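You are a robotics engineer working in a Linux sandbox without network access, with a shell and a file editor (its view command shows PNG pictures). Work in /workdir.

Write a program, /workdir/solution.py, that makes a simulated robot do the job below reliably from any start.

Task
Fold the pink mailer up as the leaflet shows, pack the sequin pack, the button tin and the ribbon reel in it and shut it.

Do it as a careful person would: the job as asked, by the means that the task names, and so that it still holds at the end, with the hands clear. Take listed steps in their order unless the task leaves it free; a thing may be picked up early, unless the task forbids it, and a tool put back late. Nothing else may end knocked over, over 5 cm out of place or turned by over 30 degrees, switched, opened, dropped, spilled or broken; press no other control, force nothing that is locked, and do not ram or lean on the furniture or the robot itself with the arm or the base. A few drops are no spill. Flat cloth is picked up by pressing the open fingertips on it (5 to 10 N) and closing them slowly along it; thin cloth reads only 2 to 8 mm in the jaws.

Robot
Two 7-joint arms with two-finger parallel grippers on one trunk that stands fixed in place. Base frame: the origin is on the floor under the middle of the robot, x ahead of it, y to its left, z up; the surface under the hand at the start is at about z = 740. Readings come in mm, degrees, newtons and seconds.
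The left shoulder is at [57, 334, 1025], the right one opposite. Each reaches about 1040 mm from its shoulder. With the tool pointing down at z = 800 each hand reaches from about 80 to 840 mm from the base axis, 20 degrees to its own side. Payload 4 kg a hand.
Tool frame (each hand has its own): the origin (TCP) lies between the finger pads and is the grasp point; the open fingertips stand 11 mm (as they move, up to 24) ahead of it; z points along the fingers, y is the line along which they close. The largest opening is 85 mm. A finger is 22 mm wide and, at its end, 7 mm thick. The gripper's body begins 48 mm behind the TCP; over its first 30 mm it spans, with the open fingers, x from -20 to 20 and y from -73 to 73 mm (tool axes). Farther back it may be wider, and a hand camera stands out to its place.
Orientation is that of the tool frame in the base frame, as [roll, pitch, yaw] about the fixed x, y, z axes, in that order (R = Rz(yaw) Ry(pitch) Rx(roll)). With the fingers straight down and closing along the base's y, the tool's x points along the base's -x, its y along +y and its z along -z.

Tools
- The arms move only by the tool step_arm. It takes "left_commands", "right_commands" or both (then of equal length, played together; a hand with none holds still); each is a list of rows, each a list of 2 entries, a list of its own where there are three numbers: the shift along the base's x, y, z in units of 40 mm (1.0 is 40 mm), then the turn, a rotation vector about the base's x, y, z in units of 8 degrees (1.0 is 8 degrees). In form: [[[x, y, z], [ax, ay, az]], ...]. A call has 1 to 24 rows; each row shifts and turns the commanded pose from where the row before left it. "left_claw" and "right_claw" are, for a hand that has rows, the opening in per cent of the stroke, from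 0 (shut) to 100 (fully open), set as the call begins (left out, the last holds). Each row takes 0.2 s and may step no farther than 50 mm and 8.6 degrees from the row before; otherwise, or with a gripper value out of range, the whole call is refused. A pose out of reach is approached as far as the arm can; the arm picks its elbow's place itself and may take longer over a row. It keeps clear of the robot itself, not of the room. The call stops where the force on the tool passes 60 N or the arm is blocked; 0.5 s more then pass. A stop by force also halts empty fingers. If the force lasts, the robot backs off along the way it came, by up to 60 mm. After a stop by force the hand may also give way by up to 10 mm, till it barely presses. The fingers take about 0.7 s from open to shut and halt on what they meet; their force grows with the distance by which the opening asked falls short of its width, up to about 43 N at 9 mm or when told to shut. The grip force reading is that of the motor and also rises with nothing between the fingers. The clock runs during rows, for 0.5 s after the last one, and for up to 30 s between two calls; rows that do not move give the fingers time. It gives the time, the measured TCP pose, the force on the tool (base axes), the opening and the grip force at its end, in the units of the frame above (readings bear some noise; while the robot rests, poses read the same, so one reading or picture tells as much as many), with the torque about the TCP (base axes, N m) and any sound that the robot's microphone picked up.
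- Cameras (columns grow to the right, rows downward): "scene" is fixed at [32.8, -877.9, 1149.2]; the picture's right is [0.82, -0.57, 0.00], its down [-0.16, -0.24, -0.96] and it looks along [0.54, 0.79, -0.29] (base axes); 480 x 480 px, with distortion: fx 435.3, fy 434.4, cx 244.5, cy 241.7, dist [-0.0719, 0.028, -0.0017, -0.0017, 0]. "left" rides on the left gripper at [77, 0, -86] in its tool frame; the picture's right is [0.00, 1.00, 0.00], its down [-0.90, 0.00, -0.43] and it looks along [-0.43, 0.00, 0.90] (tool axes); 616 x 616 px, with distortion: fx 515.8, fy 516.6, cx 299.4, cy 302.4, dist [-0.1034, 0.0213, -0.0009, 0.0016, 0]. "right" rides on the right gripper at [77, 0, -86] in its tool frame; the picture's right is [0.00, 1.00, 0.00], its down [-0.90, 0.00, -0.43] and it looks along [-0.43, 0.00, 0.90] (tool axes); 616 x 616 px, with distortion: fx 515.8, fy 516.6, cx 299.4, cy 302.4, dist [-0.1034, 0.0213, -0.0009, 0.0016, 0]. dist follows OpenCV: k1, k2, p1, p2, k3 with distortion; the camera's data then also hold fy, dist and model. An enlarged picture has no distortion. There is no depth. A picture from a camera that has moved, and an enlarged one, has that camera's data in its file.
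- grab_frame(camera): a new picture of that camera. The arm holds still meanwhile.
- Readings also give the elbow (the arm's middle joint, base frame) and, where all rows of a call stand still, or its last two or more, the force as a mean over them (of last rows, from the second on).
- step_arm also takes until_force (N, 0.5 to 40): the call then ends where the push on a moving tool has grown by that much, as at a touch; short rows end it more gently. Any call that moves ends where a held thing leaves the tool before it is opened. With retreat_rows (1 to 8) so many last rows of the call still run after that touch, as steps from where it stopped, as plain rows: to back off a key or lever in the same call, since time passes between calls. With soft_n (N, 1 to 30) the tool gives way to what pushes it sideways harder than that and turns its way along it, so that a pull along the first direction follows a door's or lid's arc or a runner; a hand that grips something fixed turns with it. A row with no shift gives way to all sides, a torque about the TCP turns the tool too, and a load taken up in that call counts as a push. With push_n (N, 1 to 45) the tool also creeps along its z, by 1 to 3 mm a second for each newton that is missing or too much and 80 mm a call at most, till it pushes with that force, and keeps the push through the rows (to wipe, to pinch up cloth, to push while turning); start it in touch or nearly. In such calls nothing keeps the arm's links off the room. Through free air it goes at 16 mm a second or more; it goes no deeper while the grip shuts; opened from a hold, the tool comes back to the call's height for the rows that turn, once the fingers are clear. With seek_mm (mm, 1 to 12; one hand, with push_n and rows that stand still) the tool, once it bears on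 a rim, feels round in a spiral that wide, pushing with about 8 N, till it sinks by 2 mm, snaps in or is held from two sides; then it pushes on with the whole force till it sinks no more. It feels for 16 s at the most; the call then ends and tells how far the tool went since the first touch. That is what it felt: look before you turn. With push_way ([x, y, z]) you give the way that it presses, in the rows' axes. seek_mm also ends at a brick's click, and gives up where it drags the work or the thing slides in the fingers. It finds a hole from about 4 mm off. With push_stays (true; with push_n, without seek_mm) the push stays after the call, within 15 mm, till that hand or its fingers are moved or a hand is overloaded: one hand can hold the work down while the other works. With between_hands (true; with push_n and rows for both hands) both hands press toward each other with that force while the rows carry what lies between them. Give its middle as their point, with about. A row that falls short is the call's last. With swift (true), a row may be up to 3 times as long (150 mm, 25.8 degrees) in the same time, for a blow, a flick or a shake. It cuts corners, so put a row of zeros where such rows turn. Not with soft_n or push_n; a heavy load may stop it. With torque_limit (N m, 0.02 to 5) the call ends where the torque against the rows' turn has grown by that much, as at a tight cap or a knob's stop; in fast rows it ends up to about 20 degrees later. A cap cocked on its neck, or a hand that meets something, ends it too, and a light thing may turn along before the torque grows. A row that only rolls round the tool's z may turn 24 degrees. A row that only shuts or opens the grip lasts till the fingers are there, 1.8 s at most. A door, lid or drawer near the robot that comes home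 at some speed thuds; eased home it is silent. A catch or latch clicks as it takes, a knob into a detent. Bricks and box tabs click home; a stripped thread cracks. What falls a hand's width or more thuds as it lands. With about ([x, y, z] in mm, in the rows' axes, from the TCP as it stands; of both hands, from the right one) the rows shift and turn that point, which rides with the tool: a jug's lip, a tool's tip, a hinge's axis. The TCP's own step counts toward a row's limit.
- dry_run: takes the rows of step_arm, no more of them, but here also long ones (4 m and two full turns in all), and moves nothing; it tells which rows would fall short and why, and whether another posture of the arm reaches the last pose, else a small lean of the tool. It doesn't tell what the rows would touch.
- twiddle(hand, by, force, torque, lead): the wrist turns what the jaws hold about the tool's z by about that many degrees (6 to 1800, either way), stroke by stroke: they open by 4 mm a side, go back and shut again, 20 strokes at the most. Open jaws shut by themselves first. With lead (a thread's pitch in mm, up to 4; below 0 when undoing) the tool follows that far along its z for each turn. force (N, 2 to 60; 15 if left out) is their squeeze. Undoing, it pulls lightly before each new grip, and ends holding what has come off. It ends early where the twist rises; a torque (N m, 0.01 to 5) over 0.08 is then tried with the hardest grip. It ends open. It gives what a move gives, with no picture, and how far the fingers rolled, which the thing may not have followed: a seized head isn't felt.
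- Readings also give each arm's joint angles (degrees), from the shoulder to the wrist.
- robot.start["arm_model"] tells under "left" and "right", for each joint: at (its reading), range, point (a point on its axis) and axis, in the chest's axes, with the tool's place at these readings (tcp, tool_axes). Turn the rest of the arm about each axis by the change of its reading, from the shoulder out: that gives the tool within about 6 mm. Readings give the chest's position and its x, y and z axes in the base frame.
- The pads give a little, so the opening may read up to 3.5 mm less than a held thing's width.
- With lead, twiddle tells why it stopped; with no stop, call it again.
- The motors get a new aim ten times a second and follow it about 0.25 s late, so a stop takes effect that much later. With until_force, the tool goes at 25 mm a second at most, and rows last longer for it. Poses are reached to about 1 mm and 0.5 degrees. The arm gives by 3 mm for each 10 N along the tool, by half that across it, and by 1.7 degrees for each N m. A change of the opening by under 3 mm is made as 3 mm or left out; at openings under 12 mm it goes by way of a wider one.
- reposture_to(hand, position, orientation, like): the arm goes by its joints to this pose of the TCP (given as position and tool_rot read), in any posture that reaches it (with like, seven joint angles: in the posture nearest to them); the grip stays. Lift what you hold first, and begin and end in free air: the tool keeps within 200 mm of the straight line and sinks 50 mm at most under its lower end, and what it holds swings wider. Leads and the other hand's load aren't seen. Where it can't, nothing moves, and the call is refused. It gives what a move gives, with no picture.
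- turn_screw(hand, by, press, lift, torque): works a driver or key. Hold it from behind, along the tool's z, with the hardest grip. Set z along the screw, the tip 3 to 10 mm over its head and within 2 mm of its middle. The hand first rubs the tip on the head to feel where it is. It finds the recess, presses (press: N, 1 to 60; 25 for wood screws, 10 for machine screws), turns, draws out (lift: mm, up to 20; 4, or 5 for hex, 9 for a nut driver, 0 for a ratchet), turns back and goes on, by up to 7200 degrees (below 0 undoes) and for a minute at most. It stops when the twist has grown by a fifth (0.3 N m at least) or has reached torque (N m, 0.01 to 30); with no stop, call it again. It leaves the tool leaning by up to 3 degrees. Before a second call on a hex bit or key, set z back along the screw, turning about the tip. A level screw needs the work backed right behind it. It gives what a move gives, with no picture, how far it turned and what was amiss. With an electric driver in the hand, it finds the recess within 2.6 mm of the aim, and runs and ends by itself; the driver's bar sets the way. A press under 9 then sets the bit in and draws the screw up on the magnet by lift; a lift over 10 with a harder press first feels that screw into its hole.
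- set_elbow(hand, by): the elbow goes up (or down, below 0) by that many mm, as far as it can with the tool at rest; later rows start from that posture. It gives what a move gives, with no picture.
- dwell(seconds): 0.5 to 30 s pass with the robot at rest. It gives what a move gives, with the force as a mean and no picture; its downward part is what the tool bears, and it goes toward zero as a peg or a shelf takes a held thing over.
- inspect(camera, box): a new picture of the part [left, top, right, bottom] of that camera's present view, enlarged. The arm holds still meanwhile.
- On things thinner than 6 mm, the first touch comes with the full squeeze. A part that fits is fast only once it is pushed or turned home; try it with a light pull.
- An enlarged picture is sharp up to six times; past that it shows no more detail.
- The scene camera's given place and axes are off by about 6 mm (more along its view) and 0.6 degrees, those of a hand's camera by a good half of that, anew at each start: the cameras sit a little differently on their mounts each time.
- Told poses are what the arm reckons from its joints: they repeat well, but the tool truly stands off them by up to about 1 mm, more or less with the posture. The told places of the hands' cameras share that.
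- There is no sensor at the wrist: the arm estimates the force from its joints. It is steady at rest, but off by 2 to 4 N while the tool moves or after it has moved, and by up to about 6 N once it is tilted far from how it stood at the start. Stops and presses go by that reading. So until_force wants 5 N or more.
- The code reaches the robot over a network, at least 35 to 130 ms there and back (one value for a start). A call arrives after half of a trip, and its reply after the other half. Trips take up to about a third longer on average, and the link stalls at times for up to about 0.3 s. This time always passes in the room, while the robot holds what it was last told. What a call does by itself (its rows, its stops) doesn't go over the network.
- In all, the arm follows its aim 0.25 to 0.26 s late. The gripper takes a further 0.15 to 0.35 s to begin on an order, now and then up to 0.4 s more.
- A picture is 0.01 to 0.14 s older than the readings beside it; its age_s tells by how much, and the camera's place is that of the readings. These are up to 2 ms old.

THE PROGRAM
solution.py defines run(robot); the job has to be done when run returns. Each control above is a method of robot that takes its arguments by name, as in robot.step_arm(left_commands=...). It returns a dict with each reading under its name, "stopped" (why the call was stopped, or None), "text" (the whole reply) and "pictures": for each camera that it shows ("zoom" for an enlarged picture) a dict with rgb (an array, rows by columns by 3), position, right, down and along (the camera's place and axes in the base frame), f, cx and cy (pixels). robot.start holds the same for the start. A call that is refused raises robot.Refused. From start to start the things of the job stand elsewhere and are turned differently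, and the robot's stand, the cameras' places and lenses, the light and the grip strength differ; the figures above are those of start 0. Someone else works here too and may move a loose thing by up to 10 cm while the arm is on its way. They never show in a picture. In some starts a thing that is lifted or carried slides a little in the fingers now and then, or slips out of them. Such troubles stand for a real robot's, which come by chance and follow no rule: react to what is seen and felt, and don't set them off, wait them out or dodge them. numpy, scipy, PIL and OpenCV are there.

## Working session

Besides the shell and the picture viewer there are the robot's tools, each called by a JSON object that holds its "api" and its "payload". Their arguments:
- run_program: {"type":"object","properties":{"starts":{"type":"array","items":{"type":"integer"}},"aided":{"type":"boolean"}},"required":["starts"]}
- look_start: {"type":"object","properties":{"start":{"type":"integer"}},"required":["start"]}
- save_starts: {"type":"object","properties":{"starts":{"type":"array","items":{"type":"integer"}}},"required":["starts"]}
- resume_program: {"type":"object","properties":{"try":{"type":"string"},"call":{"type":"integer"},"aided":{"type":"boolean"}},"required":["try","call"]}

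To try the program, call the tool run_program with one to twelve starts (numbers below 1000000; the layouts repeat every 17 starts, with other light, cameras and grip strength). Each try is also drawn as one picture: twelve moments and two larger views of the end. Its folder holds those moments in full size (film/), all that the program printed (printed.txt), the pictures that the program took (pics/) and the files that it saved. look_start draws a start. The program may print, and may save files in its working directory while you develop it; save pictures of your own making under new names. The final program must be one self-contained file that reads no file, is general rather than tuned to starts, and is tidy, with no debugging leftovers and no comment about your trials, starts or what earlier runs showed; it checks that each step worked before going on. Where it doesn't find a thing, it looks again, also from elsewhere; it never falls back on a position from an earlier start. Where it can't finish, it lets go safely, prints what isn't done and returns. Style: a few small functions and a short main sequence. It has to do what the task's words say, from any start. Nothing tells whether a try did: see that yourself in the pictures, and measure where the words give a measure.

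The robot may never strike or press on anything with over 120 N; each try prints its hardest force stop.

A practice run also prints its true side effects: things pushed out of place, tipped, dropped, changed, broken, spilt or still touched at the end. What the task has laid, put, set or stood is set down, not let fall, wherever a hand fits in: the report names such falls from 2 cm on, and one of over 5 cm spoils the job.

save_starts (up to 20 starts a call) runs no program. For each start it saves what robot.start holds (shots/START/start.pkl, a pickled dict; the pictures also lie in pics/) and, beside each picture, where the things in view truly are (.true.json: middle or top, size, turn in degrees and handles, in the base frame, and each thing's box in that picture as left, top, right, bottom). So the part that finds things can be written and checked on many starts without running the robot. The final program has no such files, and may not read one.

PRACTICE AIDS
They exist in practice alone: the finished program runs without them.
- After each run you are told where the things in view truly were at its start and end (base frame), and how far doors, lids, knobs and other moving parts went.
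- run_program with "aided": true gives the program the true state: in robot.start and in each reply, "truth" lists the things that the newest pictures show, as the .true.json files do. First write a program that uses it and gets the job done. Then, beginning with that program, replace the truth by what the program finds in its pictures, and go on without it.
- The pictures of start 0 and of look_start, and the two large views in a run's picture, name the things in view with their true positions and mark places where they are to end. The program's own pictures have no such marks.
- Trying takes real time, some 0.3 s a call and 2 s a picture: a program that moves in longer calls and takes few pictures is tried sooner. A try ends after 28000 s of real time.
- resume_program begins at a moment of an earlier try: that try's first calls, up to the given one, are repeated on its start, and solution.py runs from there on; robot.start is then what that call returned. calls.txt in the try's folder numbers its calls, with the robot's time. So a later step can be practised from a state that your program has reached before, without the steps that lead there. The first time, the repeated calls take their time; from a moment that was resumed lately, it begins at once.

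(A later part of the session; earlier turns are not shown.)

```bash
cd /workdir && cat src/00_geometry.py src/10_arms.py
```

```text
"""Fold the pink mailer, pack the three things in it and shut it.

Lengths are in mm, angles in degrees, poses are 4 x 4 matrices. The mailer's own frame lies on the
table under the middle of its floor, with x to the right and y toward the lid. A side is -1 (left)
or +1 (right) and also names the hand on that side.
"""
from contextlib import suppress
from functools import partial
from itertools import takewhile

import cv2
import numpy as np
from scipy import ndimage
from scipy.optimize import least_squares
from scipy.spatial.transform import Rotation

LEFT, RIGHT = -1, 1
NAME = {LEFT: "left", RIGHT: "right"}
TABLE_Z = 740.0
CARD = 3.0
FRONT, UP = np.array([0, -1.0, 0]), np.array([0, 0, 1.0])


class Failed(Exception):
    """A step did not work."""


def require(fact, trouble):
    if not fact:
        raise Failed(trouble)


# ---------------------------------------------------------------- geometry

def unit(v):
    return np.asarray(v, float) / np.linalg.norm(v)


def shift(x=0.0, y=0.0, z=0.0):
    pose = np.eye(4)
    pose[:3, 3] = x, y, z
    return pose


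def turn(x=0.0, y=0.0, z=0.0):
    pose = np.eye(4)
    pose[:3, :3] = Rotation.from_rotvec([x, y, z], degrees=True).as_matrix()
    return pose


def apply(pose, points):
    return np.asarray(points, float) @ pose[:3, :3].T + pose[:3, 3]


def aim(tips, back, camera):
    """Pose of a hand from its fingertips, the way to its wrist and the way to its camera."""
    z = -unit(back)
    x = unit(camera - z * (z @ camera))
    pose = shift(*tips)
    pose[:3, :3] = np.column_stack([x, np.cross(z, x), z])
    return pose


def leaning(side, angle, y=0.0):
    """The way to the wrist of a hand that leans to its own side."""
    return side * np.sin(np.radians(angle)), y, np.cos(np.radians(angle))


def tip_reach(width):
    """How far the fingertips stand ahead of the TCP at this opening."""
    return np.sqrt(57.5 ** 2 - (width / 2 - 5.7) ** 2) - 33


# ---------------------------------------------------------------- the mailer

def make_panels():
    """name: (parent, point on the hinge, hinge axis, outline), all as the blank lies flat."""
    def mirrored(half):
        return half + [(-x, y) for x, y in half[::-1]]

    ear = [(95, 61.5), (145, 61.5), (149.5, 66), (149.5, 105), (125, 118.5), (95, 120)]
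    wing = [(87, 124.5), (96, 125.5), (105, 130), (113, 136), (122, 145), (132, 158), (141, 173), (141, 211), (87, 230.5)]
    panels = {
        "floor": (None, (0, 0), (1, 0), mirrored([(98.2, -59), (98.2, 59)])),
        "front": ("floor", (0, -59), (-1, 0), mirrored([(95, -121), (95, -59)])),
        "back": ("floor", (0, 59), (1, 0), mirrored([(95, 59), (95, 122)])),
        "lid": ("back", (0, 122), (1, 0), mirrored([(87, 122), (87, 236.3)])),
        "tuck": ("lid", (0, 236.3), (1, 0), mirrored([(82, 236.3), (82, 275), (77, 287), (64, 293.5)])),
    }
    for side, name in NAME.items():
        for part, parent, hinge, outline in (
                ("outer", "floor", 98.2, [(98.2, -60.3), (161.4, -60.3), (161.4, 60.3), (98.2, 60.3)]),
                ("top", f"{name} outer", 161.4, [(161.4, -56.5), (168.2, -56.5), (168.2, 56.5), (161.4, 56.5)]),
                ("inner", f"{name} top", 168.2, [(168.2, -56.5), (228.5, -53), (228.5, 53), (168.2, 56.5)]),
                ("front ear", "front", 95, [(x, -y) for x, y in ear[::-1]]),
                ("back ear", "back", 95, ear),
                ("wing", "lid", 87, wing)):
            panels[f"{name} {part}"] = parent, (side * hinge, 0), (0, -side), [(side * x, y) for x, y in outline[::side]]
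    return panels


PANELS = make_panels()


class Mailer:
    """Where the mailer lies, and how far each of its creases is folded."""

    def __init__(self, x, y, yaw):
        self.place = np.array([x, y, yaw], float)
        self.angles = dict.fromkeys(PANELS, 0.0)

    @property
    def pose(self):
        return shift(*self.place[:2], TABLE_Z) @ turn(z=self.place[2])

    def panel(self, name, changed=None):
        """Takes a panel from the flat blank to the base frame, with some angles changed if given."""
        parent, (x, y), axis, _ = PANELS[name]
        if parent is None:
            return self.pose
        angle = (changed or {}).get(name, self.angles[name])
        fold = shift(x, y, CARD / 2) @ turn(*np.multiply(axis, angle)) @ shift(-x, -y, -CARD / 2)
        return self.panel(parent, changed) @ fold

    def aim(self, tips, back, camera):
        return self.pose @ aim(tips, back, camera)


# ---------------------------------------------------------------- the arms

class Arms:
    """Moves the hands. A hand's pose has the tool's axes and lies between the two fingertips."""

    def __init__(self, robot):
        self.robot = robot
        self.reading = robot.start
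        self.goal = {side: self.tcp(side) for side in NAME}
        self.width = {side: self.opening(side) for side in NAME}
        self.mounts = {side: np.zeros(6) for side in NAME}
        self.clicks = 0

    def call(self, control, **arguments):
        self.reading = control(**arguments)
        self.clicks += "".join(line for line in self.reading["text"].splitlines() if "heard" in line).count("click")

    def picture(self, side):
        return Picture(self.robot.grab_frame(camera=NAME[side])["pictures"][NAME[side]], self.mounts[side])

    def read(self, side, what):
        return self.reading[f"{NAME[side]}_{what}"]

    def opening(self, side):
        return float(np.clip(self.read(side, "gripper_width"), 0, 85))

    def tcp(self, side):
        pose = shift(*self.read(side, "position"))
        pose[:3, :3] = Rotation.from_euler("xyz", self.read(side, "tool_rot"), degrees=True).as_matrix()
        return pose

    def tips(self, side):
        return self.tcp(side) @ shift(z=tip_reach(self.opening(side)))

    def move(self, side, *path, width=None, **options):
        return self.move_both({side: path}, {} if width is None else {side: width}, **options)

    def move_both(self, paths, widths=None, step=45.0, least=1, **options):
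        """Leads the hands through their poses, `step` mm a row at most. True if nothing stopped them."""
        self.width.update(widths or {})
        rows = {side: [] for side in paths}
        for k in range(max(map(len, paths.values()))):
            legs = {}
            for side, path in paths.items():
                old, new = self.goal[side], path[min(k, len(path) - 1)] @ shift(z=-tip_reach(self.width[side]))
                legs[side] = (new[:3, 3] - old[:3, 3], Rotation.from_matrix(new[:3, :3] @ old[:3, :3].T).as_rotvec(degrees=True))
                self.goal[side] = new
            count = int(np.ceil(max(max(np.linalg.norm(way) / step, np.linalg.norm(angle) / 8.4, least)
                                    for way, angle in legs.values())))
            for side, (way, angle) in legs.items():
                rows[side] += [[list(way / count / 40), list(angle / count / 8)]] * count
        options.update({f"{NAME[side]}_claw": width / 0.85 for side, width in (widths or {}).items()})
        for first in range(0, max(map(len, rows.values())), 24):
            commands = {f"{NAME[side]}_commands": rows[side][first:first + 24] for side in rows}
            self.call(self.robot.step_arm, **commands, **options)
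            stop = self.reading["stopped"]
            if stop or "out of reach" in self.reading["text"]:
                self.goal.update({side: self.tcp(side) for side in (NAME if stop else paths)})
                require(not stop or "was asked" in stop or "left the tool" in stop, "a hand has run into something")
                return False
        return True

    def here(self, side):
        """The pose that the hand was last sent to."""
        return self.goal[side] @ shift(z=tip_reach(self.width[side]))

    def grip(self, side, width):
        self.move(side, self.here(side), width=width, least=4)
        return self.opening(side)

    def settle(self, side, joints):
        """Keeps the hand where it is, but brings the arm's joints back near these angles."""
        if np.abs(np.subtract(self.read(side, "joint angles"), joints)).max() > 12:
            goal = self.goal[side]
            self.call(self.robot.reposture_to, hand=NAME[side], position=list(goal[:3, 3]), like=list(joints),
                      orientation=list(Rotation.from_matrix(goal[:3, :3]).as_euler("xyz", degrees=True)))

    def wait(self, seconds):
        self.call(self.robot.dwell, seconds=seconds)
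```

```bash
cd /workdir && cat src/20_sight.py src/25_room.py
```

```text
# ---------------------------------------------------------------- seeing

# Ranges of log(red / green), log(blue / green) and log(brightness), all against the grey of the table.
COLOURS = {
    "table": ((-0.1, -0.1, -0.8), (0.13, 0.1, 0.42)),
    "fingers": ((-3, -3, -9), (3, 3, -0.75)),
    "mailer": ((0.19, -0.18, -0.75), (1.2, 0.2, 3)),
    "sequin pack": ((-0.1, -9, -1.2), (0.33, -0.6, 3)),
    "button tin": ((-3, -0.25, -1.6), (-0.12, 0.4, 3)),
    "ribbon reel": ((0.05, 0.36, -1.2), (1.2, 3, 3)),
}
SHOWN = 616
ROUND = np.array([(np.cos(angle), np.sin(angle)) for angle in np.radians(range(0, 360, 10))])
# For each item, its width between the fingers and points round the part of it that has its colour.
ITEMS = {
    "sequin pack": (75, [(x, y, z) for x in (-37.5, 37.5) for y in (-20, 20) for z in (0, 16)]),
    "button tin": (51, [(x, y, z) for x, y in 25.5 * ROUND for z in (0, 17)]),
    "ribbon reel": (52, [(x, y, 17) for x, y in 23.3 * ROUND]),
}
CELL = 5
GRID = np.dstack([*np.mgrid[150:1000:CELL, -750:750:CELL], np.full((170, 300), TABLE_Z)])


def closed(mask, size=7):
    return cv2.morphologyEx(mask, cv2.MORPH_CLOSE, cv2.getStructuringElement(cv2.MORPH_ELLIPSE, (size, size)))


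def signed_distance(mask):
    """Pixels from the edge of a mask, below zero inside it."""
    inside, outside = (cv2.distanceTransform(np.uint8(m), cv2.DIST_L2, cv2.DIST_MASK_PRECISE) for m in (mask > 0, mask == 0))
    return np.where(mask, 0.5 - inside, outside - 0.5)


def sample(image, pixels, beyond=0.0):
    return ndimage.map_coordinates(image, np.moveaxis(pixels, -1, 0)[::-1], order=1, cval=beyond, output=float)


class Picture:
    """A picture of a hand's camera, freed of distortion and sorted by colour."""

    def __init__(self, data, mount):
        self.lens = np.array([[data["f"], 0, data["cx"]], [0, data["fy"], data["cy"]], [0, 0, 1]])
        self.told = shift(*data["position"])
        self.told[:3, :3] = np.column_stack([data["right"], data["down"], data["along"]])
        self.mount = mount
        rgb = cv2.undistort(np.float32(data["rgb"]), self.lens, np.array(data["dist"], float))
        red, green, blue = cv2.split(np.log(cv2.GaussianBlur(rgb, (0, 0), 1) + 4))
        tint = np.dstack([red - green, blue - green, np.maximum(red, np.maximum(green, blue))])
        grey = (np.abs(tint[..., 0] - 0.05) < 0.16) & (np.abs(tint[..., 1] + 0.08) < 0.16) & (tint[..., 2] > 3.8)
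        tint -= np.median(tint[grey], axis=0) if grey.any() else (0.05, -0.08, 4.6)
        self.masks = {name: cv2.inRange(tint, *span) // 255 for name, span in COLOURS.items()}
        self.masks["table"] &= cv2.morphologyEx(tint[..., 2], cv2.MORPH_GRADIENT, np.ones((5, 5))) < 0.13
        self.masks["mailer"] = closed(cv2.medianBlur(self.masks["mailer"], 3))
        self.from_pink = signed_distance(self.masks["mailer"])
        self.votes = np.where(self.masks["mailer"], 1, self.masks["fingers"] - 1.0)

    @property
    def camera(self):
        return self.told @ shift(*self.mount[:3]) @ turn(*self.mount[3:])

    def project(self, points):
        camera = self.camera
        seen = (points - camera[:3, 3]) @ camera[:3, :3] @ self.lens.T
        return seen[..., :2] / np.maximum(seen[..., 2:], 1)


def spread(corners, spacing):
    """Points along a closed outline."""
    return np.vstack([np.linspace(a, b, int(np.hypot(*np.subtract(a, b)) / spacing) + 2)[1:]
                      for a, b in zip(corners, np.roll(corners, -1, axis=0))])


def faces(box, picture):
    """Takes each panel's face that the camera sees from the plane of the blank to the base frame."""
    eye, poses = picture.camera[:3, 3], {name: box.panel(name) for name in PANELS}
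    return {name: pose @ shift(z=CARD * ((eye - pose[:3, 3]) @ pose[:3, 2] > CARD / 2)) for name, pose in poses.items()}


def flat(points):
    return np.column_stack([points, np.zeros(len(points))])


def silhouette(box, picture):
    mask = np.zeros_like(picture.masks["mailer"])
    for name, face in faces(box, picture).items():
        corners = picture.project(apply(face, flat(PANELS[name][3])))
        cv2.fillConvexPoly(mask, np.int32(16 * corners), 1, shift=4)
    return closed(mask)


def contour(box, picture):
    """For each panel, the points of its edges that should lie on the pink outline in this picture."""
    depth = -signed_distance(silhouette(box, picture))
    unhidden = 1.0 - cv2.dilate(cv2.medianBlur(picture.masks["fingers"], 9), np.ones((9, 9)))
    points = {}
    for name, face in faces(box, picture).items():
        edge = flat(spread(PANELS[name][3], 5))
        pixels = picture.project(apply(face, edge))
        edge = edge[(sample(depth, pixels, 9) < 1.5) & (sample(unhidden, pixels) > 0.5) & (np.abs(pixels - SHOWN / 2).max(1) < SHOWN / 2 - 10)]
        points[name] = apply(np.linalg.inv(box.panel(name)) @ face, edge)
    return points


def fit_mailer(box, pictures, free=(), mounts=()):
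    """Fits the mailer's place, some of its angles and, if given, the cameras' mounts to the pink outlines.

    Returns the share of the outlines that then lies where it should.
    """
    start = np.concatenate([box.place, [box.angles[name] for name in free], *mounts])
    doubt = np.concatenate([(20, 20, 10), [4] * len(free), *[(2, 2, 3, 0.2, 0.2, 0.2)] * len(mounts)])

    def misses(values):
        box.place[:], angles, *parts = np.split(values, [3, *range(3 + len(free), len(values), 6)])
        box.angles.update(zip(free, angles))
        for mount, part in zip(mounts, parts):
            mount[:] = part
        poses = {name: box.panel(name) for name in PANELS}
        return np.concatenate([sample(picture.from_pink, picture.project(np.vstack([apply(poses[n], p) for n, p in points.items()])), 50)
                               for picture, points in zip(pictures, contours)])

    def cost(change):
        return np.append(scale * np.arctan(misses(start + change) / scale), change / doubt)
    change = 0 * start
    for scale in (10, 4, 1.5):
        contours = [contour(box, picture) for picture in pictures]
        change = least_squares(cost, change, x_scale=doubt, max_nfev=15).x
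        left = np.abs(misses(start + change))
    return np.sum(left < 2.5) / max(len(left), 60)


def search_mailer(box, pictures, reach, swing):
    """Tries places all round the present one, and keeps that which puts most of the card on pink."""
    points = []
    for name, (*_, outline) in PANELS.items():
        middle = np.mean(outline, axis=0)
        inner = middle + 0.8 * (spread(outline, 60) - middle)
        points.append(apply(np.linalg.inv(box.pose) @ box.panel(name), flat(inner)))
    points = np.vstack(points)
    for reach, swing, step in ((reach, swing, 20), (24, 8, 6)):
        moves = flat(np.mgrid[-reach:reach + 1:step, -reach:reach + 1:step].reshape(2, -1).T)
        best = []
        for yaw in np.arange(-swing, swing + 1, step * 0.4):
            placed = apply(box.pose @ turn(z=yaw), points) + moves[:, None]
            score = np.clip(sum(sample(picture.votes, picture.project(placed)) for picture in pictures), -1, 1).sum(1)
            best.append((score.max(), *moves[score.argmax(), :2], yaw))
        box.place += max(best)[1:]


def scan_crease(box, picture, name):
    """Tries all angles of a crease, and keeps that which covers the pink best. Where many do, the expected one wins."""
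    expected, scores = box.angles[name], {}
    for box.angles[name] in (expected, *range(-10, 121, 5)):
        scores[box.angles[name]] = np.sum(picture.votes * silhouette(box, picture)) - 6 * abs(box.angles[name] - expected)
    box.angles[name] = max(scores, key=scores.get)


def look(arms, box, side, *creases):
    """Finds the mailer again with the camera of a resting hand, and measures these creases."""
    free = list(dict.fromkeys([*creases, *(name for name in ("front", "back") if box.angles[name] > 45)]))
    for height in (0, 120, 220):
        if height:
            arms.move(side, shift(z=height) @ resting(box, side))
        picture, before = arms.picture(side), (box.place.copy(), dict(box.angles))
        for searching in (False, True):
            if searching:
                search_mailer(box, [picture], 140, 48)
            fit_mailer(box, [picture])
            for name in creases:
                scan_crease(box, picture, name)
            if fit_mailer(box, [picture], free) > 0.7:
                return
            box.place[:], box.angles = before[0], dict(before[1])
    raise Failed("the mailer can't be made out")


def standing(x, y, yaw=0.0):
    return shift(x, y, TABLE_Z) @ turn(z=yaw)


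def find_item(item, pictures):
    """The place (x, y, yaw) at which the item best fills a patch of its colour, or None."""
    found = []
    for picture in pictures:
        camera = picture.camera
        for patch in cv2.findContours(closed(picture.masks[item], 3), cv2.RETR_EXTERNAL, cv2.CHAIN_APPROX_SIMPLE)[0]:
            ray = camera[:3, :3] @ np.linalg.solve(picture.lens, (*patch.mean(axis=(0, 1)), 1))
            if cv2.contourArea(patch) < 500 or ray[2] > -0.3:
                continue
            depth = (TABLE_Z - camera[2, 3]) / ray[2]

            def misses(place):
                pixels = picture.project(apply(standing(*place), ITEMS[item][1]))
                return ((pixels @ ROUND.T).max(0) - (patch[:, 0] @ ROUND.T).max(0)) * depth / picture.lens[0, 0]
            for yaw in (0, 60, 120):
                fit = least_squares(misses, (*(camera[:2, 3] + depth * ray[:2]), yaw), loss="soft_l1", max_nfev=30)
                found.append((np.abs(fit.fun).mean(), *fit.x))
    return np.array(min(found)[1:]) if found and min(found)[0] < 3 else None


def map_table(box, pictures):
    """For each cell of the grid, how far it lies from the table's edges and from things that are not part of the job."""
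    bare = np.zeros(GRID.shape[:2], bool)
    for picture in pictures:
        ours = np.max([silhouette(box, picture), *(picture.masks[item] for item in ITEMS)], axis=0)
        plain = cv2.erode(picture.masks["table"] | cv2.dilate(ours, np.ones((33, 33))), np.ones((5, 5)))
        bare |= ndimage.binary_opening(sample(plain, picture.project(GRID)) > 0.5, np.ones((11, 11)))
    return -signed_distance(ndimage.binary_fill_holes(bare)) * CELL


# ---------------------------------------------------------------- the table and the three things

SHOULDER = {LEFT: (57, 334), RIGHT: (57, -334)}
SURVEY_JOINTS = (-30, 18, -62, 82, 10, 89, 143)
# Balls (x, y, z, radius) that fill the open hand: fingers, knuckles, body, camera and wrist.
HAND = np.array([(0, -46, -8, 11), (0, 46, -8, 11), (0, -58, -42, 18), (0, 58, -42, 18), (-10, 0, -105, 46),
                 (80, 0, -112, 24), (40, 0, -160, 50), (0, 0, -230, 46)])


def overview(side, x=520, y=330, z=1170, lean=25, camera=UP):
    return aim((x, -side * y, z), (0, -side * np.tan(np.radians(lean)), 1), camera)


class Bench:
    """What the cameras show of the table: the mailer, the three things and the room that is free."""

    def __init__(self):
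        self.box, self.places, self.room, self.surveys = Mailer(520, 0, 0), {}, None, 0

    def survey(self, arms):
        """Takes pictures from three sides with both hands. The blank's outline in them also trues up the cameras."""
        pictures, elsewhere = [], shift(x=-25 * self.surveys, z=15 * self.surveys)
        self.surveys += 1
        self.box.place[:], arms.mounts = (520, 0, 0), {side: np.zeros(6) for side in NAME}
        for view in ((390, 165, 1130, 6, np.array([-1.0, 0, 0])), (), (500, 200, 990, 45)):
            arms.move_both({side: [elsewhere @ overview(side, *view)] for side in NAME}, dict.fromkeys(NAME, 85))
            for side in NAME:
                if not pictures:
                    arms.settle(side, SURVEY_JOINTS)
            pictures += [arms.picture(side) for side in NAME]
        search_mailer(self.box, pictures, 260, 180)
        fit_mailer(self.box, pictures)
        require(fit_mailer(self.box, pictures, mounts=list(arms.mounts.values())) > 0.7, "the flat mailer can't be made out")
        self.room = map_table(self.box, pictures)
        for item in ITEMS:
            self.places[item] = find_item(item, pictures)
            if self.places[item] is None:
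                self.seek(arms, item)

    def room_at(self, points):
        return sample(self.room, (points[..., 1::-1] - GRID[0, 0, 1::-1]) / CELL, -50)

    def seek(self, arms, item):
        """Looks for an item from high up, at one place after another."""
        for x, y in ((520, 330), (400, 130), (600, 130), (400, 480)):
            for side in NAME:
                arms.move(side, shift(z=100) @ arms.here(side), overview(side, x, y), width=85)
                self.places[item] = find_item(item, [arms.picture(side)])
                arms.move(side, overview(side))
                if self.places[item] is not None:
                    return
        raise Failed(f"the {item} can't be found")

    def clearance(self, pose, item):
        """How far the open hand stays from everything but this item."""
        solid = [apply(self.box.panel(name), flat(spread(panel[3], 15))) for name, panel in PANELS.items()]
        solid += [apply(standing(*place), ITEMS[other][1]) for other, place in self.places.items() if other != item]
        centres = apply(pose, HAND[:, :3])
        apart = np.linalg.norm(centres[:, None] - np.vstack(solid), axis=2).min(1)
        return np.min(np.minimum(apart, self.room_at(centres) + 0.35 * (centres[:, 2] - TABLE_Z)) - HAND[:, 3])


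def over(x, y, yaw, z, tilt):
    """The hand over a place on the table. Its camera points toward yaw, and it leans that way by tilt."""
    return standing(x, y, yaw) @ shift(z=z) @ turn(y=tilt) @ aim((0, 0, 0), UP, np.array([1.0, 0, 0]))


def plan_grasp(bench, item, tilt):
    """The hand for an item, and the yaw at which that hand has most room."""
    x, y, yaw = bench.places[item]
    side = LEFT if y > 40 else RIGHT
    yaws = [(yaw - 90 - 170) % 180 + 170] if item == "sequin pack" else range(180, 321, 10)
    if side == RIGHT:
        yaws = [(yaw - 90 - 10) % 180 + 10] if item == "sequin pack" else range(180, 39, -10)
    return side, max(yaws, key=lambda yaw: min(bench.clearance(over(x, y, yaw, 6, tilt), item), 20))


def pick_up(arms, bench, item, tilt):
    """Takes an item by its sides, after a look from close by. Returns the hand that holds it."""
    width = ITEMS[item][0]
    for _ in range(6):
        place = bench.places[item]
        side, yaw = plan_grasp(bench, item, tilt)
        arms.move(side, over(*place[:2], yaw, 150, tilt), over(*place[:2], yaw, 60, tilt), width=85)
        bench.places[item] = find_item(item, [arms.picture(side)])
        if bench.places[item] is None:
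            bench.seek(arms, item)
        elif np.hypot(*(bench.places[item] - place)[:2]) < 12 and plan_grasp(bench, item, tilt)[0] == side:
            place, yaw = bench.places[item], plan_grasp(bench, item, tilt)[1]
            arms.move(side, over(*place[:2], yaw, 30, tilt))
            if arms.move(side, over(*place[:2], yaw, 7, tilt), step=12, until_force=12) and abs(arms.grip(side, width - 7) - width + 1) < 3.5:
                return side
            arms.grip(side, 85)
        arms.move(side, shift(z=110) @ arms.here(side))
    raise Failed(f"the {item} can't be picked up")


def carry(arms, side, item, *path, **options):
    """Moves a hand that holds an item. True if it still has it at the end."""
    arms.move(side, *path, **options)
    return arms.opening(side) > ITEMS[item][0] - 5


def set_down(arms, side, item, pose):
    """Lowers an item till it stands, lets go and lifts the hand."""
    arms.move(side, shift(z=-5) @ pose, step=8, until_force=6)
    arms.grip(side, min(ITEMS[item][0] + 8, 85))
    arms.move(side, arms.here(side) @ shift(z=-30), step=15)


# ---------------------------------------------------------------- making room

MIDDLE = shift(0, 51)
NOTCH = np.array([149.5, 60.3])
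HULL = flat([(side * x, y) for side in NAME for x, y in ((0, -135), (95, -121), (149, -105), (231, -53), (231, 53), (141, 211), (77, 290))[::side]])


def working_place(bench):
    """The place that suits the arms best at which the blank, with its lid away from the robot, and the right hand have room."""
    needed = np.vstack([HULL, (280, 100, 0)])
    places = sorted(np.mgrid[470:565:5, 50:180:10].reshape(2, -1).T, key=lambda place: place[0] + 0.2 * abs(place @ (0.7, 1) - 450))
    return np.array([*max(places, key=lambda place: min(bench.room_at(apply(standing(*place, -90), needed)).min(), 15)), -90])


def way_to(bench, goal):
    """Poses of the blank on its way to a place. It slides before it turns much, and swerves where the room is tight."""
    start, end = (pose @ MIDDLE for pose in (bench.box.pose, standing(*goal)))
    slide, angle = (end - start)[:3, 3], (goal[2] - bench.box.place[2] + 180) % 360 - 180

    def way(swerve):
        return [shift(*slide * min(1, 1.6 * part)) @ shift(y=swerve * np.sin(np.pi * part) ** 2) @ start
                @ turn(z=angle * part ** 1.5) @ np.linalg.inv(MIDDLE)
                for part in np.linspace(0, 1, int((np.linalg.norm(slide) + swerve) / 14 + abs(angle) / 5) + 2)]

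    def room(poses):
        points = np.vstack([apply(pose, HULL) for pose in poses[len(poses) // 4:]])
        return min(bench.room_at(points[points[:, 0] > 480]).min(), 8)
    return max(map(way, (0, 30, 60)), key=room)


def make_room(arms, bench, goal):
    """Sets those items aside that lie where the blank or the fingers have to go."""
    def distance_from(poses):
        covered = np.zeros(GRID.shape[:2], np.uint8)
        for pose in poses:
            cv2.fillPoly(covered, [np.int32((apply(pose, HULL)[:, 1::-1] - GRID[0, 0, 1::-1]) / CELL)], 1)
        return signed_distance(covered) * CELL
    aside = np.minimum(distance_from(way_to(bench, goal)) - 10, distance_from([standing(*goal)]) - 35)
    for item in ITEMS:
        radius = ITEMS[item][0] * 0.57
        for _ in range(4):
            away = np.linalg.norm(GRID[..., :2] - bench.places[item][:2], axis=2)
            if aside.flat[away.argmin()] > radius:
                break
            side = pick_up(arms, bench, item, 0)
            margins = [aside - radius - 15, bench.room - radius - 20, 580 - np.linalg.norm(GRID[..., :2] - SHOULDER[side], axis=2), GRID[..., 0] - 320]
            margins += [np.linalg.norm(GRID[..., :2] - place[:2], axis=2) - 110 for other, place in bench.places.items() if other != item]
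            x, y, _ = GRID.reshape(-1, 3)[np.argmax(np.minimum(np.min(margins, axis=0), 0) * 20 - away)]
            yaw = 180 - side * 45
            if carry(arms, side, item, shift(z=24) @ arms.here(side), over(x, y, yaw, 31, 0), over(x, y, yaw, 14, 0), step=30):
                set_down(arms, side, item, over(x, y, yaw, 7, 0))
                bench.places[item] = np.array([x, y, yaw + 90])
            else:
                bench.seek(arms, item)
            arms.move(side, shift(z=120) @ arms.here(side), width=85)


def in_notch(pose, side, notch, z, play):
    """The hand with its shut fingertips in a corner between an ear and a side flap. Far out, it leans toward the robot."""
    far = apply(pose, (*notch * NOTCH, 0))[0] - 500
    hand = aim((0, 0, 0), (-np.clip(far / 900, -0.15, 0.22), 0, 1), np.array([0, side, 0.0]))
    size = np.max(FINGERTIP[:8] @ hand[:3, :3].T @ pose[:3, :2] * -notch, axis=0)
    return shift(*apply(pose, (*notch * (NOTCH + size + play), z))) @ hand


def slide_blank(arms, bench, goal):
    """Takes the blank between two fingertips in opposite corners, and leads it toward the goal as far as the arms can."""
    def within_reach(pose, notches):
        hands = {side: in_notch(pose, side, notches[side], 0, 0) for side in NAME}
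        return hands[LEFT][1, 3] > hands[RIGHT][1, 3] - 30 and all(
            bench.room_at(hand[None, :3, 3]) > 15 and 300 < np.hypot(*(apply(hand, (0, 0, -330))[:2] - SHOULDER[side])) < 705
            for side, hand in hands.items())
    grips = [{side: side * np.array(corner) for side in NAME} for corner in ((1, 1), (1, -1), (-1, 1), (-1, -1))]
    whole = way_to(bench, goal)
    way, notches = max(((list(takewhile(lambda pose: within_reach(pose, grip), whole)), grip) for grip in grips), key=lambda stroke: len(stroke[0]))
    require(len(way) > 1, "the blank lies where the hands can't turn it")

    def paths(*stations):
        return {side: [in_notch(pose, side, notches[side], z, play) for pose, z, play in stations] for side in NAME}
    arms.move_both(paths((way[0], 150, 7), (way[0], 15, 7)), dict.fromkeys(NAME, 0))
    arms.move_both(paths((way[0], -1.5, 7), *[(pose, -1.5, 1.5) for pose in way], (way[-1], -1.5, 5)), step=20)
    arms.move_both(paths((way[-1], 20, 5), (way[-1], 150, 5)))
    bench.box.place[:] = *way[-1][:2, 3], np.degrees(np.arctan2(way[-1][1, 0], way[-1][0, 0]))


def square_up(arms, bench, goal):
    """Brings the blank to the working place."""
    for _ in range(7):
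        rest(arms, bench.box, LEFT)
        look(arms, bench.box, LEFT)
        x, y, yaw = bench.box.place - goal
        if np.hypot(x, y) < 12 and abs((yaw + 180) % 360 - 180) < 4:
            return rest(arms, bench.box, RIGHT)
        slide_blank(arms, bench, goal)
    raise Failed("the blank doesn't go to the working place")


def lay_ready(arms, bench):
    goal = working_place(bench)
    make_room(arms, bench, goal)
    square_up(arms, bench, goal)
```

```bash
cd /workdir && cat src/30_fold.py src/40_pack.py src/50_shut.py
```

```text
# ---------------------------------------------------------------- folding

REST_JOINTS = (-62, 46, -52, 97, -14, 68, 114)
FINGERTIP = np.array([(sx * x, sy * y, z) for x, y, z in ((11, 3.3, 0), (11, 7, -2), (7, 13, -8))
                      for sx in (-1, 1) for sy in (-1, 1)])


def resting(box, side):
    """Where a hand waits: at its own side, with its camera on the mailer."""
    return standing(*box.place[:2], -90) @ aim((side * 210, -15, 235), leaning(side, 50), UP)


def rest(arms, box, side, clear=0):
    """Draws the hand back along its fingers, takes it to its own side and puts the elbow back in place."""
    arms.move(side, arms.here(side) @ shift(z=-clear), resting(box, side))
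    arms.move(side, resting(box, side), width=85)
    arms.settle(side, REST_JOINTS)


def verify(arms, box, side, least):
    """Rests a hand and sees with its camera that these creases are folded by at least these angles."""
    rest(arms, box, side)
    look(arms, box, side, *least)
    for name, angle in least.items():
        require(box.angles[name] >= angle, f"the {name} panel stands at only {box.angles[name]:.0f} degrees")


def see_in_place(arms, box, side, *creases):
    """Looks where the mailer lies now that the other hand holds it."""
    before = box.place[:2].copy()
    look(arms, box, side, *creases)
    require(np.hypot(*(box.place[:2] - before)) < 15, "the mailer has moved")


def pin(arms, box, side, x, y, back, camera=FRONT):
    """Presses the card on the table with the shut fingertips."""
    def at(z):
        return box.aim((x, y, z), back, camera)
    arms.move(side, at(20) @ shift(z=-130), at(20), width=0)
    arms.move(side, at(-15), step=9)


def pin_floor(arms, box, side):
    pin(arms, box, side, side * 11, -3, leaning(side, 17, -0.06))


def ease_off(arms, side):
    arms.move(side, shift(z=35) @ arms.here(side), step=18)


def unpin(arms, box, side):
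    ease_off(arms, side)
    rest(arms, box, side, 120)


def against(box, name, changed, spot, back, camera):
    """The pose in which the fingertips touch the outside of a panel."""
    panel = box.panel(name, changed)
    pose = box.aim((0, 0, 0), back, camera)
    outward = -panel[:3, 2]
    pose[:3, 3] = apply(panel, (*spot, 0)) + outward * np.max(FINGERTIP @ pose[:3, :3].T @ -outward)
    return pose


def pry(arms, box, side, spot, heading, way, camera):
    """Gets the fingertips under a flap that lies flat, and lifts its edge. The other hand pins the card.

    The flap's edge faces toward `heading` at `spot`. One finger bears on the edge and lifts it by
    friction; the hand then rolls, so that the other finger, on the side `way`, gets below the edge.
    """
    span = 23
    hand = aim((11, way * span / 2, 0), UP, np.array([camera, 0, 0]))
    pinned = arms.tips(-side)[:2, 3]

    def at(inward, up, yaw=-4, roll=-2, lean=0):
        edge = box.pose @ shift(*spot) @ turn(z=heading) @ shift(-inward, -way * span / 2, up)
        return edge @ turn(z=way * yaw) @ turn(y=lean) @ turn(x=-way * roll) @ hand
    arms.move(side, at(-14, 110), at(-14, 20), width=span - 3.3)
    arms.move(side, at(-6, -1), step=10)
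    arms.move(side, at(8, -1), step=5)
    arms.move(side, at(9, 11), step=6)
    arms.move(side, at(9, 11, -4, 21), at(7.5, 11, 4, 21), at(7.5, 17, 4, 21, 30), least=2)
    box.place[:2] += arms.tips(-side)[:2, 3] - pinned
    arms.move(side, at(9, 25, 4, 21, 30), at(14, 33, 4, 10, 30), at(26, 38, 0, 0, 30), step=6)


def raise_front(arms, box):
    """Folds the front wall well past upright and holds it there, since a crease springs back by two fifths."""
    pin(arms, box, LEFT, 22, 36, leaning(LEFT, 25, 0.1), -FRONT)
    see_in_place(arms, box, RIGHT)
    pry(arms, box, RIGHT, (32, -121), -90, 1, 1)
    arc = [against(box, "front", {"front": angle}, (np.interp(angle, (60, 120), (32, 48)), -104),
                   (0.1, -np.interp(angle, (60, 120), (0.55, 0.3)), 1), FRONT)
           for angle in (60, 75, 90, 105, 120, 135, 151)]
    arms.move(RIGHT, *arc, step=12)
    arms.wait(6)
    arms.move(RIGHT, *arc[:0:-1], step=20)
    box.angles["front"] = 85
    rest(arms, box, RIGHT, 120)
    unpin(arms, box, LEFT)
    verify(arms, box, RIGHT, {"front": 72})


def raise_handle(arms, box):
    """Lifts the lid's left wing, by which the lid and the back wall can then be taken."""
    pin(arms, box, RIGHT, 15, 192, leaning(RIGHT, 20, -0.2))
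    see_in_place(arms, box, LEFT)
    pry(arms, box, LEFT, (-141, 192), 180, 1, -1)
    arms.move(LEFT, *[against(box, "left wing", {"left wing": angle}, (-124, 192), leaning(LEFT, 30), UP)
                      for angle in (65, 85, 100)], step=12)
    arms.wait(1)
    box.angles["left wing"] = 52
    rest(arms, box, LEFT, 70)
    unpin(arms, box, RIGHT)
    verify(arms, box, LEFT, {"left wing": 35})


def raise_back(arms, box):
    def holding(back, depth=0):
        panel = box.panel("left wing", {"back": back, "lid": 0, "left wing": np.interp(back, (0, 90, 150), (62, 0, -12))})
        return panel @ aim((-111 + depth, 190, CARD / 2), (-1, 0, 0), -FRONT)
    pin(arms, box, RIGHT, 148, 10, leaning(RIGHT, 40))
    see_in_place(arms, box, LEFT, "back")
    start = box.angles["back"] if box.angles["back"] > 12 else 0
    arms.move(LEFT, holding(start, -130), holding(start, -60), width=50)
    arms.move(LEFT, holding(start), step=20)
    require(1.5 < arms.grip(LEFT, 0) < 6, "the lid's wing isn't between the fingers")
    arms.move(LEFT, *map(holding, np.linspace(start, 150, 16)[1:]), step=25)
    arms.wait(6)
    arms.move(LEFT, *map(holding, np.linspace(140, 85, 7)), step=25)
    arms.grip(LEFT, 30)
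    box.angles.update({"back": 82, "left wing": 4})
    rest(arms, box, LEFT, 70)
    unpin(arms, box, RIGHT)
    verify(arms, box, LEFT, {"back": 70})


def sweep_ear(arms, box, side, wall):
    """Folds an ear in. It is pushed low down, where the push does not tip its wall."""
    ear, end = f"{NAME[side]} {wall} ear", 1 if wall == "back" else -1

    def at(angle, wall_angle):
        back = leaning(side, np.interp(angle, (30, 120), (45, 40)), np.interp(angle, (0, 120), (-0.15 - 0.1 * end, -0.25 * end)))
        return against(box, ear, {ear: angle, wall: wall_angle}, (side * 138, end * 75), back, FRONT + 0.6 * UP)
    arc = [at(angle, np.interp(angle, (45, 143), (box.angles[wall], 86))) for angle in (-16, 5, 25, 45, 65, 85, 105, 125, 143)]
    behind = shift(*box.pose[:3, 1] * (11 + 6 * end) * end) @ arc[0]
    arms.move(side, shift(z=45) @ behind @ shift(z=-45), behind @ shift(z=-45), width=0)
    arms.move(side, behind, *arc, step=15)
    arms.wait(4)
    arms.move(side, at(125, 89), at(105, 92), at(85, 94), at(65, 94), step=15)
    arms.move(side, arms.here(side) @ shift(z=-70))
    box.angles[ear] = 82


def fold_ears(arms, box, side):
    ears = {wall: f"{NAME[side]} {wall} ear" for wall in ("front", "back")}
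    pin_floor(arms, box, -side)
    see_in_place(arms, box, side)
    for wall, ear in ears.items():
        if box.angles[ear] < 70:
            sweep_ear(arms, box, side, wall)
    verify(arms, box, side, dict.fromkeys(ears.values(), 70))
    unpin(arms, box, -side)


def raise_side(arms, box, side):
    """Lifts the side flap by its end and presses it against the ears. It then stands about half way up."""
    outer = f"{NAME[side]} outer"
    pin_floor(arms, box, -side)
    see_in_place(arms, box, side)
    pry(arms, box, side, (side * 228.5, 0), 90 - side * 90, side, -1)
    arms.move(side, *[box.aim((side * x, 0, z), leaning(side, 40), UP) for x, z in ((200, 50), (182, 66), (158, 70))],
              *[against(box, outer, {outer: angle}, (side * x, 0), leaning(side, 40), UP) for angle, x in ((72, 150), (88, 145))], step=12)
    arms.wait(2)
    arms.move(side, box.aim((side * 230, 0, 50), leaning(side, 45), UP), box.aim((side * 265, 0, 85), leaning(side, 45), UP))
    box.angles[outer] = 46
    verify(arms, box, side, {outer: 32})
    unpin(arms, box, -side)


def at_ears(box, side, x, z):
    return box.aim((side * x, 5, z), (0, -0.46, 1), FRONT)


def draw_ears(arms, box, side, by):
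    """Pinches the tips of both ears and draws them down till the fingers bear on the floor.

    That turns the front and the back wall upright, by about a degree for each mm.
    """
    look(arms, box, -side)
    arms.move(side, at_ears(box, side, 98, 7.6 + by), step=20)
    arms.move(side, at_ears(box, side, 96, 7.6 + by), width=0, least=4)
    require(1.5 < arms.opening(side) < 7, "the ears aren't between the fingers")
    arms.move(side, at_ears(box, side, 96, 7), at_ears(box, side, 96, -3), step=4)


def hold_ears(arms, box, side):
    """Holds the front and the back wall upright by their ears, so that the ears opposite fit under the side wall's fold."""
    arms.move(side, at_ears(box, side, 101, 90) @ shift(z=-60), at_ears(box, side, 101, 90), width=34)
    draw_ears(arms, box, side, 15)
    arms.move(side, at_ears(box, side, 96, 8), width=16, least=5)
    draw_ears(arms, box, side, 3.3)


def press_wall(arms, box, side):
    """Presses on the top of a rolled side wall."""
    def at(z):
        return box.aim((side * 96, -8, z), (0, -0.1, 1), np.array([-side, 0, 0.0]))
    arms.move(side, at(125), at(80), width=0)
    arms.move(side, at(52), step=6)


def astride(box, side, x, z, lean, width):
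    """The hand over a side wall, with the tip of its outer finger at x and z."""
    return box.aim((side * x, -5, z), leaning(side, lean), FRONT) @ shift(y=side * width / 2)


def roll_side(arms, box, side):
    """Rolls the side flap over the ears, with one finger outside the wall and one inside.

    The inner fingertip keeps its distance from the fold until the flap is steep; sliding outward would bend that finger in.
    """
    def lead(width, *stations, **options):
        arms.move(side, *[astride(box, side, *station, width) for station in stations], width=width, **options)
        require(arms.opening(side) < width + 5, "the side flap doesn't roll in")
    lead(44, (266, 95, 52), (260, 33, 52))
    lead(44, *[(x, z, 52) for x, z in ((222, 16), (203, 43), (177, 61), (149, 71))], step=14)
    lead(62, (128, 60, 52), (102, 55, 52), step=10)
    lead(62, (102, 49, 38), (102, 37, 30), (103, 21, 31), step=7)
    lead(48, (103, 17, 24), least=2)
    lead(37, (103, 14, -2))
    lead(34, (108, 14, -9))


def lock_side(arms, box, side):
    """Pinches the wall, with the inner finger rising so that the tabs ride over the floor, and draws them into their slots."""
    holding, held = arms.here(-side), arms.tips(-side)
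    arms.move(side, astride(box, side, 100, 11, 1, 10), width=0, least=2)
    slid = (arms.tips(-side) - held)[:2, 3]
    box.place[:2] += box.pose[:2, 0] * (apply(np.linalg.inv(box.pose), arms.tips(side)[:3, 3])[0] - side * 95)
    arms.move_both({side: [astride(box, side, 100, 11, 0, 10)], -side: [shift(*slid) @ holding]}, least=3)
    require(7.5 < arms.opening(side) < 12, "the side wall doesn't close round the ears")
    arms.move(side, astride(box, side, 100, -6, 0, 10), step=3)
    arms.wait(2)
    arms.move(side, astride(box, side, 100, 11, 0, 10), width=30, least=5)
    arms.move(side, astride(box, side, 100, 95, 0, 10))


def close_side(arms, box, side):
    """Rolls a side wall in and presses its tabs home. The other hand holds the wall opposite, or else its ears."""
    clicks, first = arms.clicks, box.angles[f"{NAME[-side]} inner"] < 45
    (hold_ears if first else press_wall)(arms, box, -side)
    see_in_place(arms, box, side)
    roll_side(arms, box, side)
    lock_side(arms, box, side)
    press_wall(arms, box, side)
    arms.wait(1)
    unpin(arms, box, side)
    if first:
        arms.move(-side, at_ears(box, -side, 96, 9), width=34, least=4)
    unpin(arms, box, -side)
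    require(arms.clicks > clicks, "the side wall's tabs haven't clicked home")
    box.angles.update({f"{NAME[side]} {part}": 90 for part in ("outer", "top", "inner", "front ear", "back ear")}, front=88, back=88)


# ---------------------------------------------------------------- packing

# Where each item is set down in the tray, and how far the hand then leans away from the lid.
BERTHS = {"sequin pack": (0, 30, 18), "button tin": (-22, -19, 8), "ribbon reel": (22, -19, 8)}


def in_tray(box, x, y, z, tilt):
    return box.aim((x, y, z), (0, -np.tan(np.radians(tilt)), 1), FRONT)


def put_in(arms, bench, item):
    """Carries an item low over the table, lifts it over the side wall and sets it down. True if it didn't slip on the way."""
    box, (x, y, tilt) = bench.box, BERTHS[item]
    side = pick_up(arms, bench, item, tilt)
    beside = in_tray(box, side * 215, -30, 31, tilt)
    lifted = shift(z=24) @ arms.here(side)
    turned = shift(*(lifted - beside)[:3, 3]) @ beside
    inward = shift(z=55) @ beside, in_tray(box, x, y - 12, 86, tilt), in_tray(box, x, y, 50, tilt), in_tray(box, x, y, 17, tilt)
    if carry(arms, side, item, lifted, turned, beside, step=30) and carry(arms, side, item, *inward, step=30):
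        set_down(arms, side, item, in_tray(box, x, y, 10, tilt))
        if item == "button tin":
            nudge_tin(arms, box, side)
    arms.move(side, shift(z=TABLE_Z + 130 - arms.here(side)[2, 3]) @ arms.here(side), in_tray(box, side * 200, -35, 170, 15))
    rest(arms, box, side)


def nudge_tin(arms, box, side):
    """Pushes the tin toward the left wall, which the hand can't get near while it holds it."""
    x, y, tilt = BERTHS["button tin"]
    arms.move(side, in_tray(box, x + 40, y, 40, tilt), width=0, least=5)
    arms.move(side, in_tray(box, x + 40, y, 9, tilt), in_tray(box, x + 2, y, 9, tilt), in_tray(box, x + 10, y, 12, tilt), step=10)


def packed(bench, item):
    """Whether an item lies in the tray, clear of where the lid's flaps will go."""
    x, y, _ = apply(np.linalg.inv(bench.box.pose) @ standing(*bench.places[item]), ITEMS[item][1]).T
    return np.abs(x).max() < 86 and -55 < y.min() and y.max() < 62


def pack(arms, bench, item):
    if not packed(bench, item):
        put_in(arms, bench, item)
    look(arms, bench.box, LEFT)
    bench.places[item] = find_item(item, [arms.picture(side) for side in NAME])
    if bench.places[item] is None:
        bench.seek(arms, item)
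    require(packed(bench, item), f"the {item} isn't in the tray")


# ---------------------------------------------------------------- shutting

def clamp_wall(arms, box, side):
    """Pinches a side wall and holds the tray down by it."""
    def at(z):
        return box.aim((side * 95, -15, z), (0, -0.1, 1), FRONT)
    arms.move(side, at(130), at(85), width=32)
    arms.move(side, at(45), step=20)
    require(7.5 < arms.grip(side, 0) < 13, "the side wall isn't between the fingers")
    arms.move(side, at(39), step=6)


def pin_wall(arms, box, side):
    """Presses on the outer edge of a side wall, out of the way of the lid. The edge lies between the fingertips."""
    def at(x, z):
        return box.aim((side * x, -10, z), leaning(side, 42), FRONT)
    arms.move(side, at(150, 140), at(101, 72), width=6.5)
    arms.move(side, at(97, 67), at(93, 53), step=5)


def fold_wing(arms, box, side):
    """Sweeps a wing of the lid in. It is pushed low down, where the push does not tip the lid."""
    wing = f"{NAME[side]} wing"

    def at(angle):
        back = leaning(side, 58, np.interp(angle, (50, 150), (-0.05, -0.3)))
        return against(box, wing, {wing: angle}, (side * 120, 160), back, UP)
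    arc = [at(angle) for angle in (-25, 0, 25, 50, 75, 100, 125, 150)]
    arms.move(side, arc[0] @ shift(z=-60), width=0)
    arms.move(side, *arc, step=14)
    arms.wait(5)
    arms.move(side, at(125), at(100), at(70), step=14)
    arms.move(side, arms.here(side) @ shift(z=-70))
    box.angles[wing] = 84


def crease_tuck(arms, box, side):
    """Takes the tuck flap by its end and bends it forward."""
    def at(angle):
        return box.panel("tuck", {"tuck": angle}) @ aim((side * 62, 266, CARD / 2), (side, 0.45, 0), np.array([0, -1.0, 0]))
    away = shift(z=-70)
    arms.move(side, at(90) @ away @ away, at(0) @ away @ away, at(0) @ away, width=40)
    arms.move(side, at(0), step=20)
    require(1.5 < arms.grip(side, 0) < 6, "the tuck flap isn't between the fingers")
    arms.move(side, *[at(angle) for angle in (25, 50, 75, 105)])
    arms.wait(1)
    arms.move(side, at(80), at(55))
    arms.grip(side, 30)
    arms.move(side, at(55) @ away, at(55) @ away @ away, at(90) @ away @ away)
    box.angles["tuck"] = 55


def over_lid(box, side, name, y, changed, tilt, width):
    """The open hand over the lid's fold, one fingertip on the lid or on the tuck flap."""
    pose = box.aim((0, 0, 0), (0, -np.tan(np.radians(tilt)), 1), np.array([-side, 0, 0.0]))
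    pose[:3, 3] = apply(box.panel(name, changed), (side * 20, y, 0))
    return pose @ shift(y=side * width / 2 * (-1 if name == "lid" else 1))


def lower_lid(arms, box, side):
    """One finger holds the tuck flap folded, the other leads the lid down and presses it home."""
    def caged(lid, tuck):
        return over_lid(box, side, "tuck", 266, {"lid": lid, "tuck": tuck}, max(lid - 35, 0), 37)

    def pressing(lid, tilt):
        return over_lid(box, side, "lid", 206, {"lid": lid}, tilt, 85)
    arms.move(side, shift(z=25) @ caged(0, 45) @ shift(x=-110), shift(z=25) @ caged(0, 45), width=37)
    arms.move(side, *[caged(0, tuck) for tuck in (50, 70, 90, 112)], step=10)
    arms.move(side, *[caged(lid, 114) for lid in range(10, 61, 10)], step=12)
    arms.move(side, caged(66, 112), caged(72, 106), step=6)
    arms.move(side, pressing(72, 15), width=85, least=3)
    arms.move(side, pressing(80, 0), pressing(93, 0), step=6)


def fold_lid_left(arms, box):
    """Folds the tuck flap and the left wing, while the right hand holds the tray."""
    clamp_wall(arms, box, RIGHT)
    see_in_place(arms, box, LEFT)
    if box.angles["tuck"] < 40:
        crease_tuck(arms, box, LEFT)
        verify(arms, box, LEFT, {"tuck": 40})
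    fold_wing(arms, box, LEFT)
    verify(arms, box, LEFT, {"left wing": 72})
    arms.grip(RIGHT, 32)
    rest(arms, box, RIGHT, 90)


def shut_lid(arms, box):
    """Folds the right wing and lowers the lid, while the left hand holds the tray."""
    pin_wall(arms, box, LEFT)
    see_in_place(arms, box, RIGHT)
    if box.angles["right wing"] < 72:
        fold_wing(arms, box, RIGHT)
        verify(arms, box, RIGHT, {"right wing": 72})
    lower_lid(arms, box, RIGHT)
    box.angles.update(lid=90, tuck=90)
    arms.wait(3)
    unpin(arms, box, RIGHT)
    unpin(arms, box, LEFT)
    verify(arms, box, LEFT, {"lid": 82})
```

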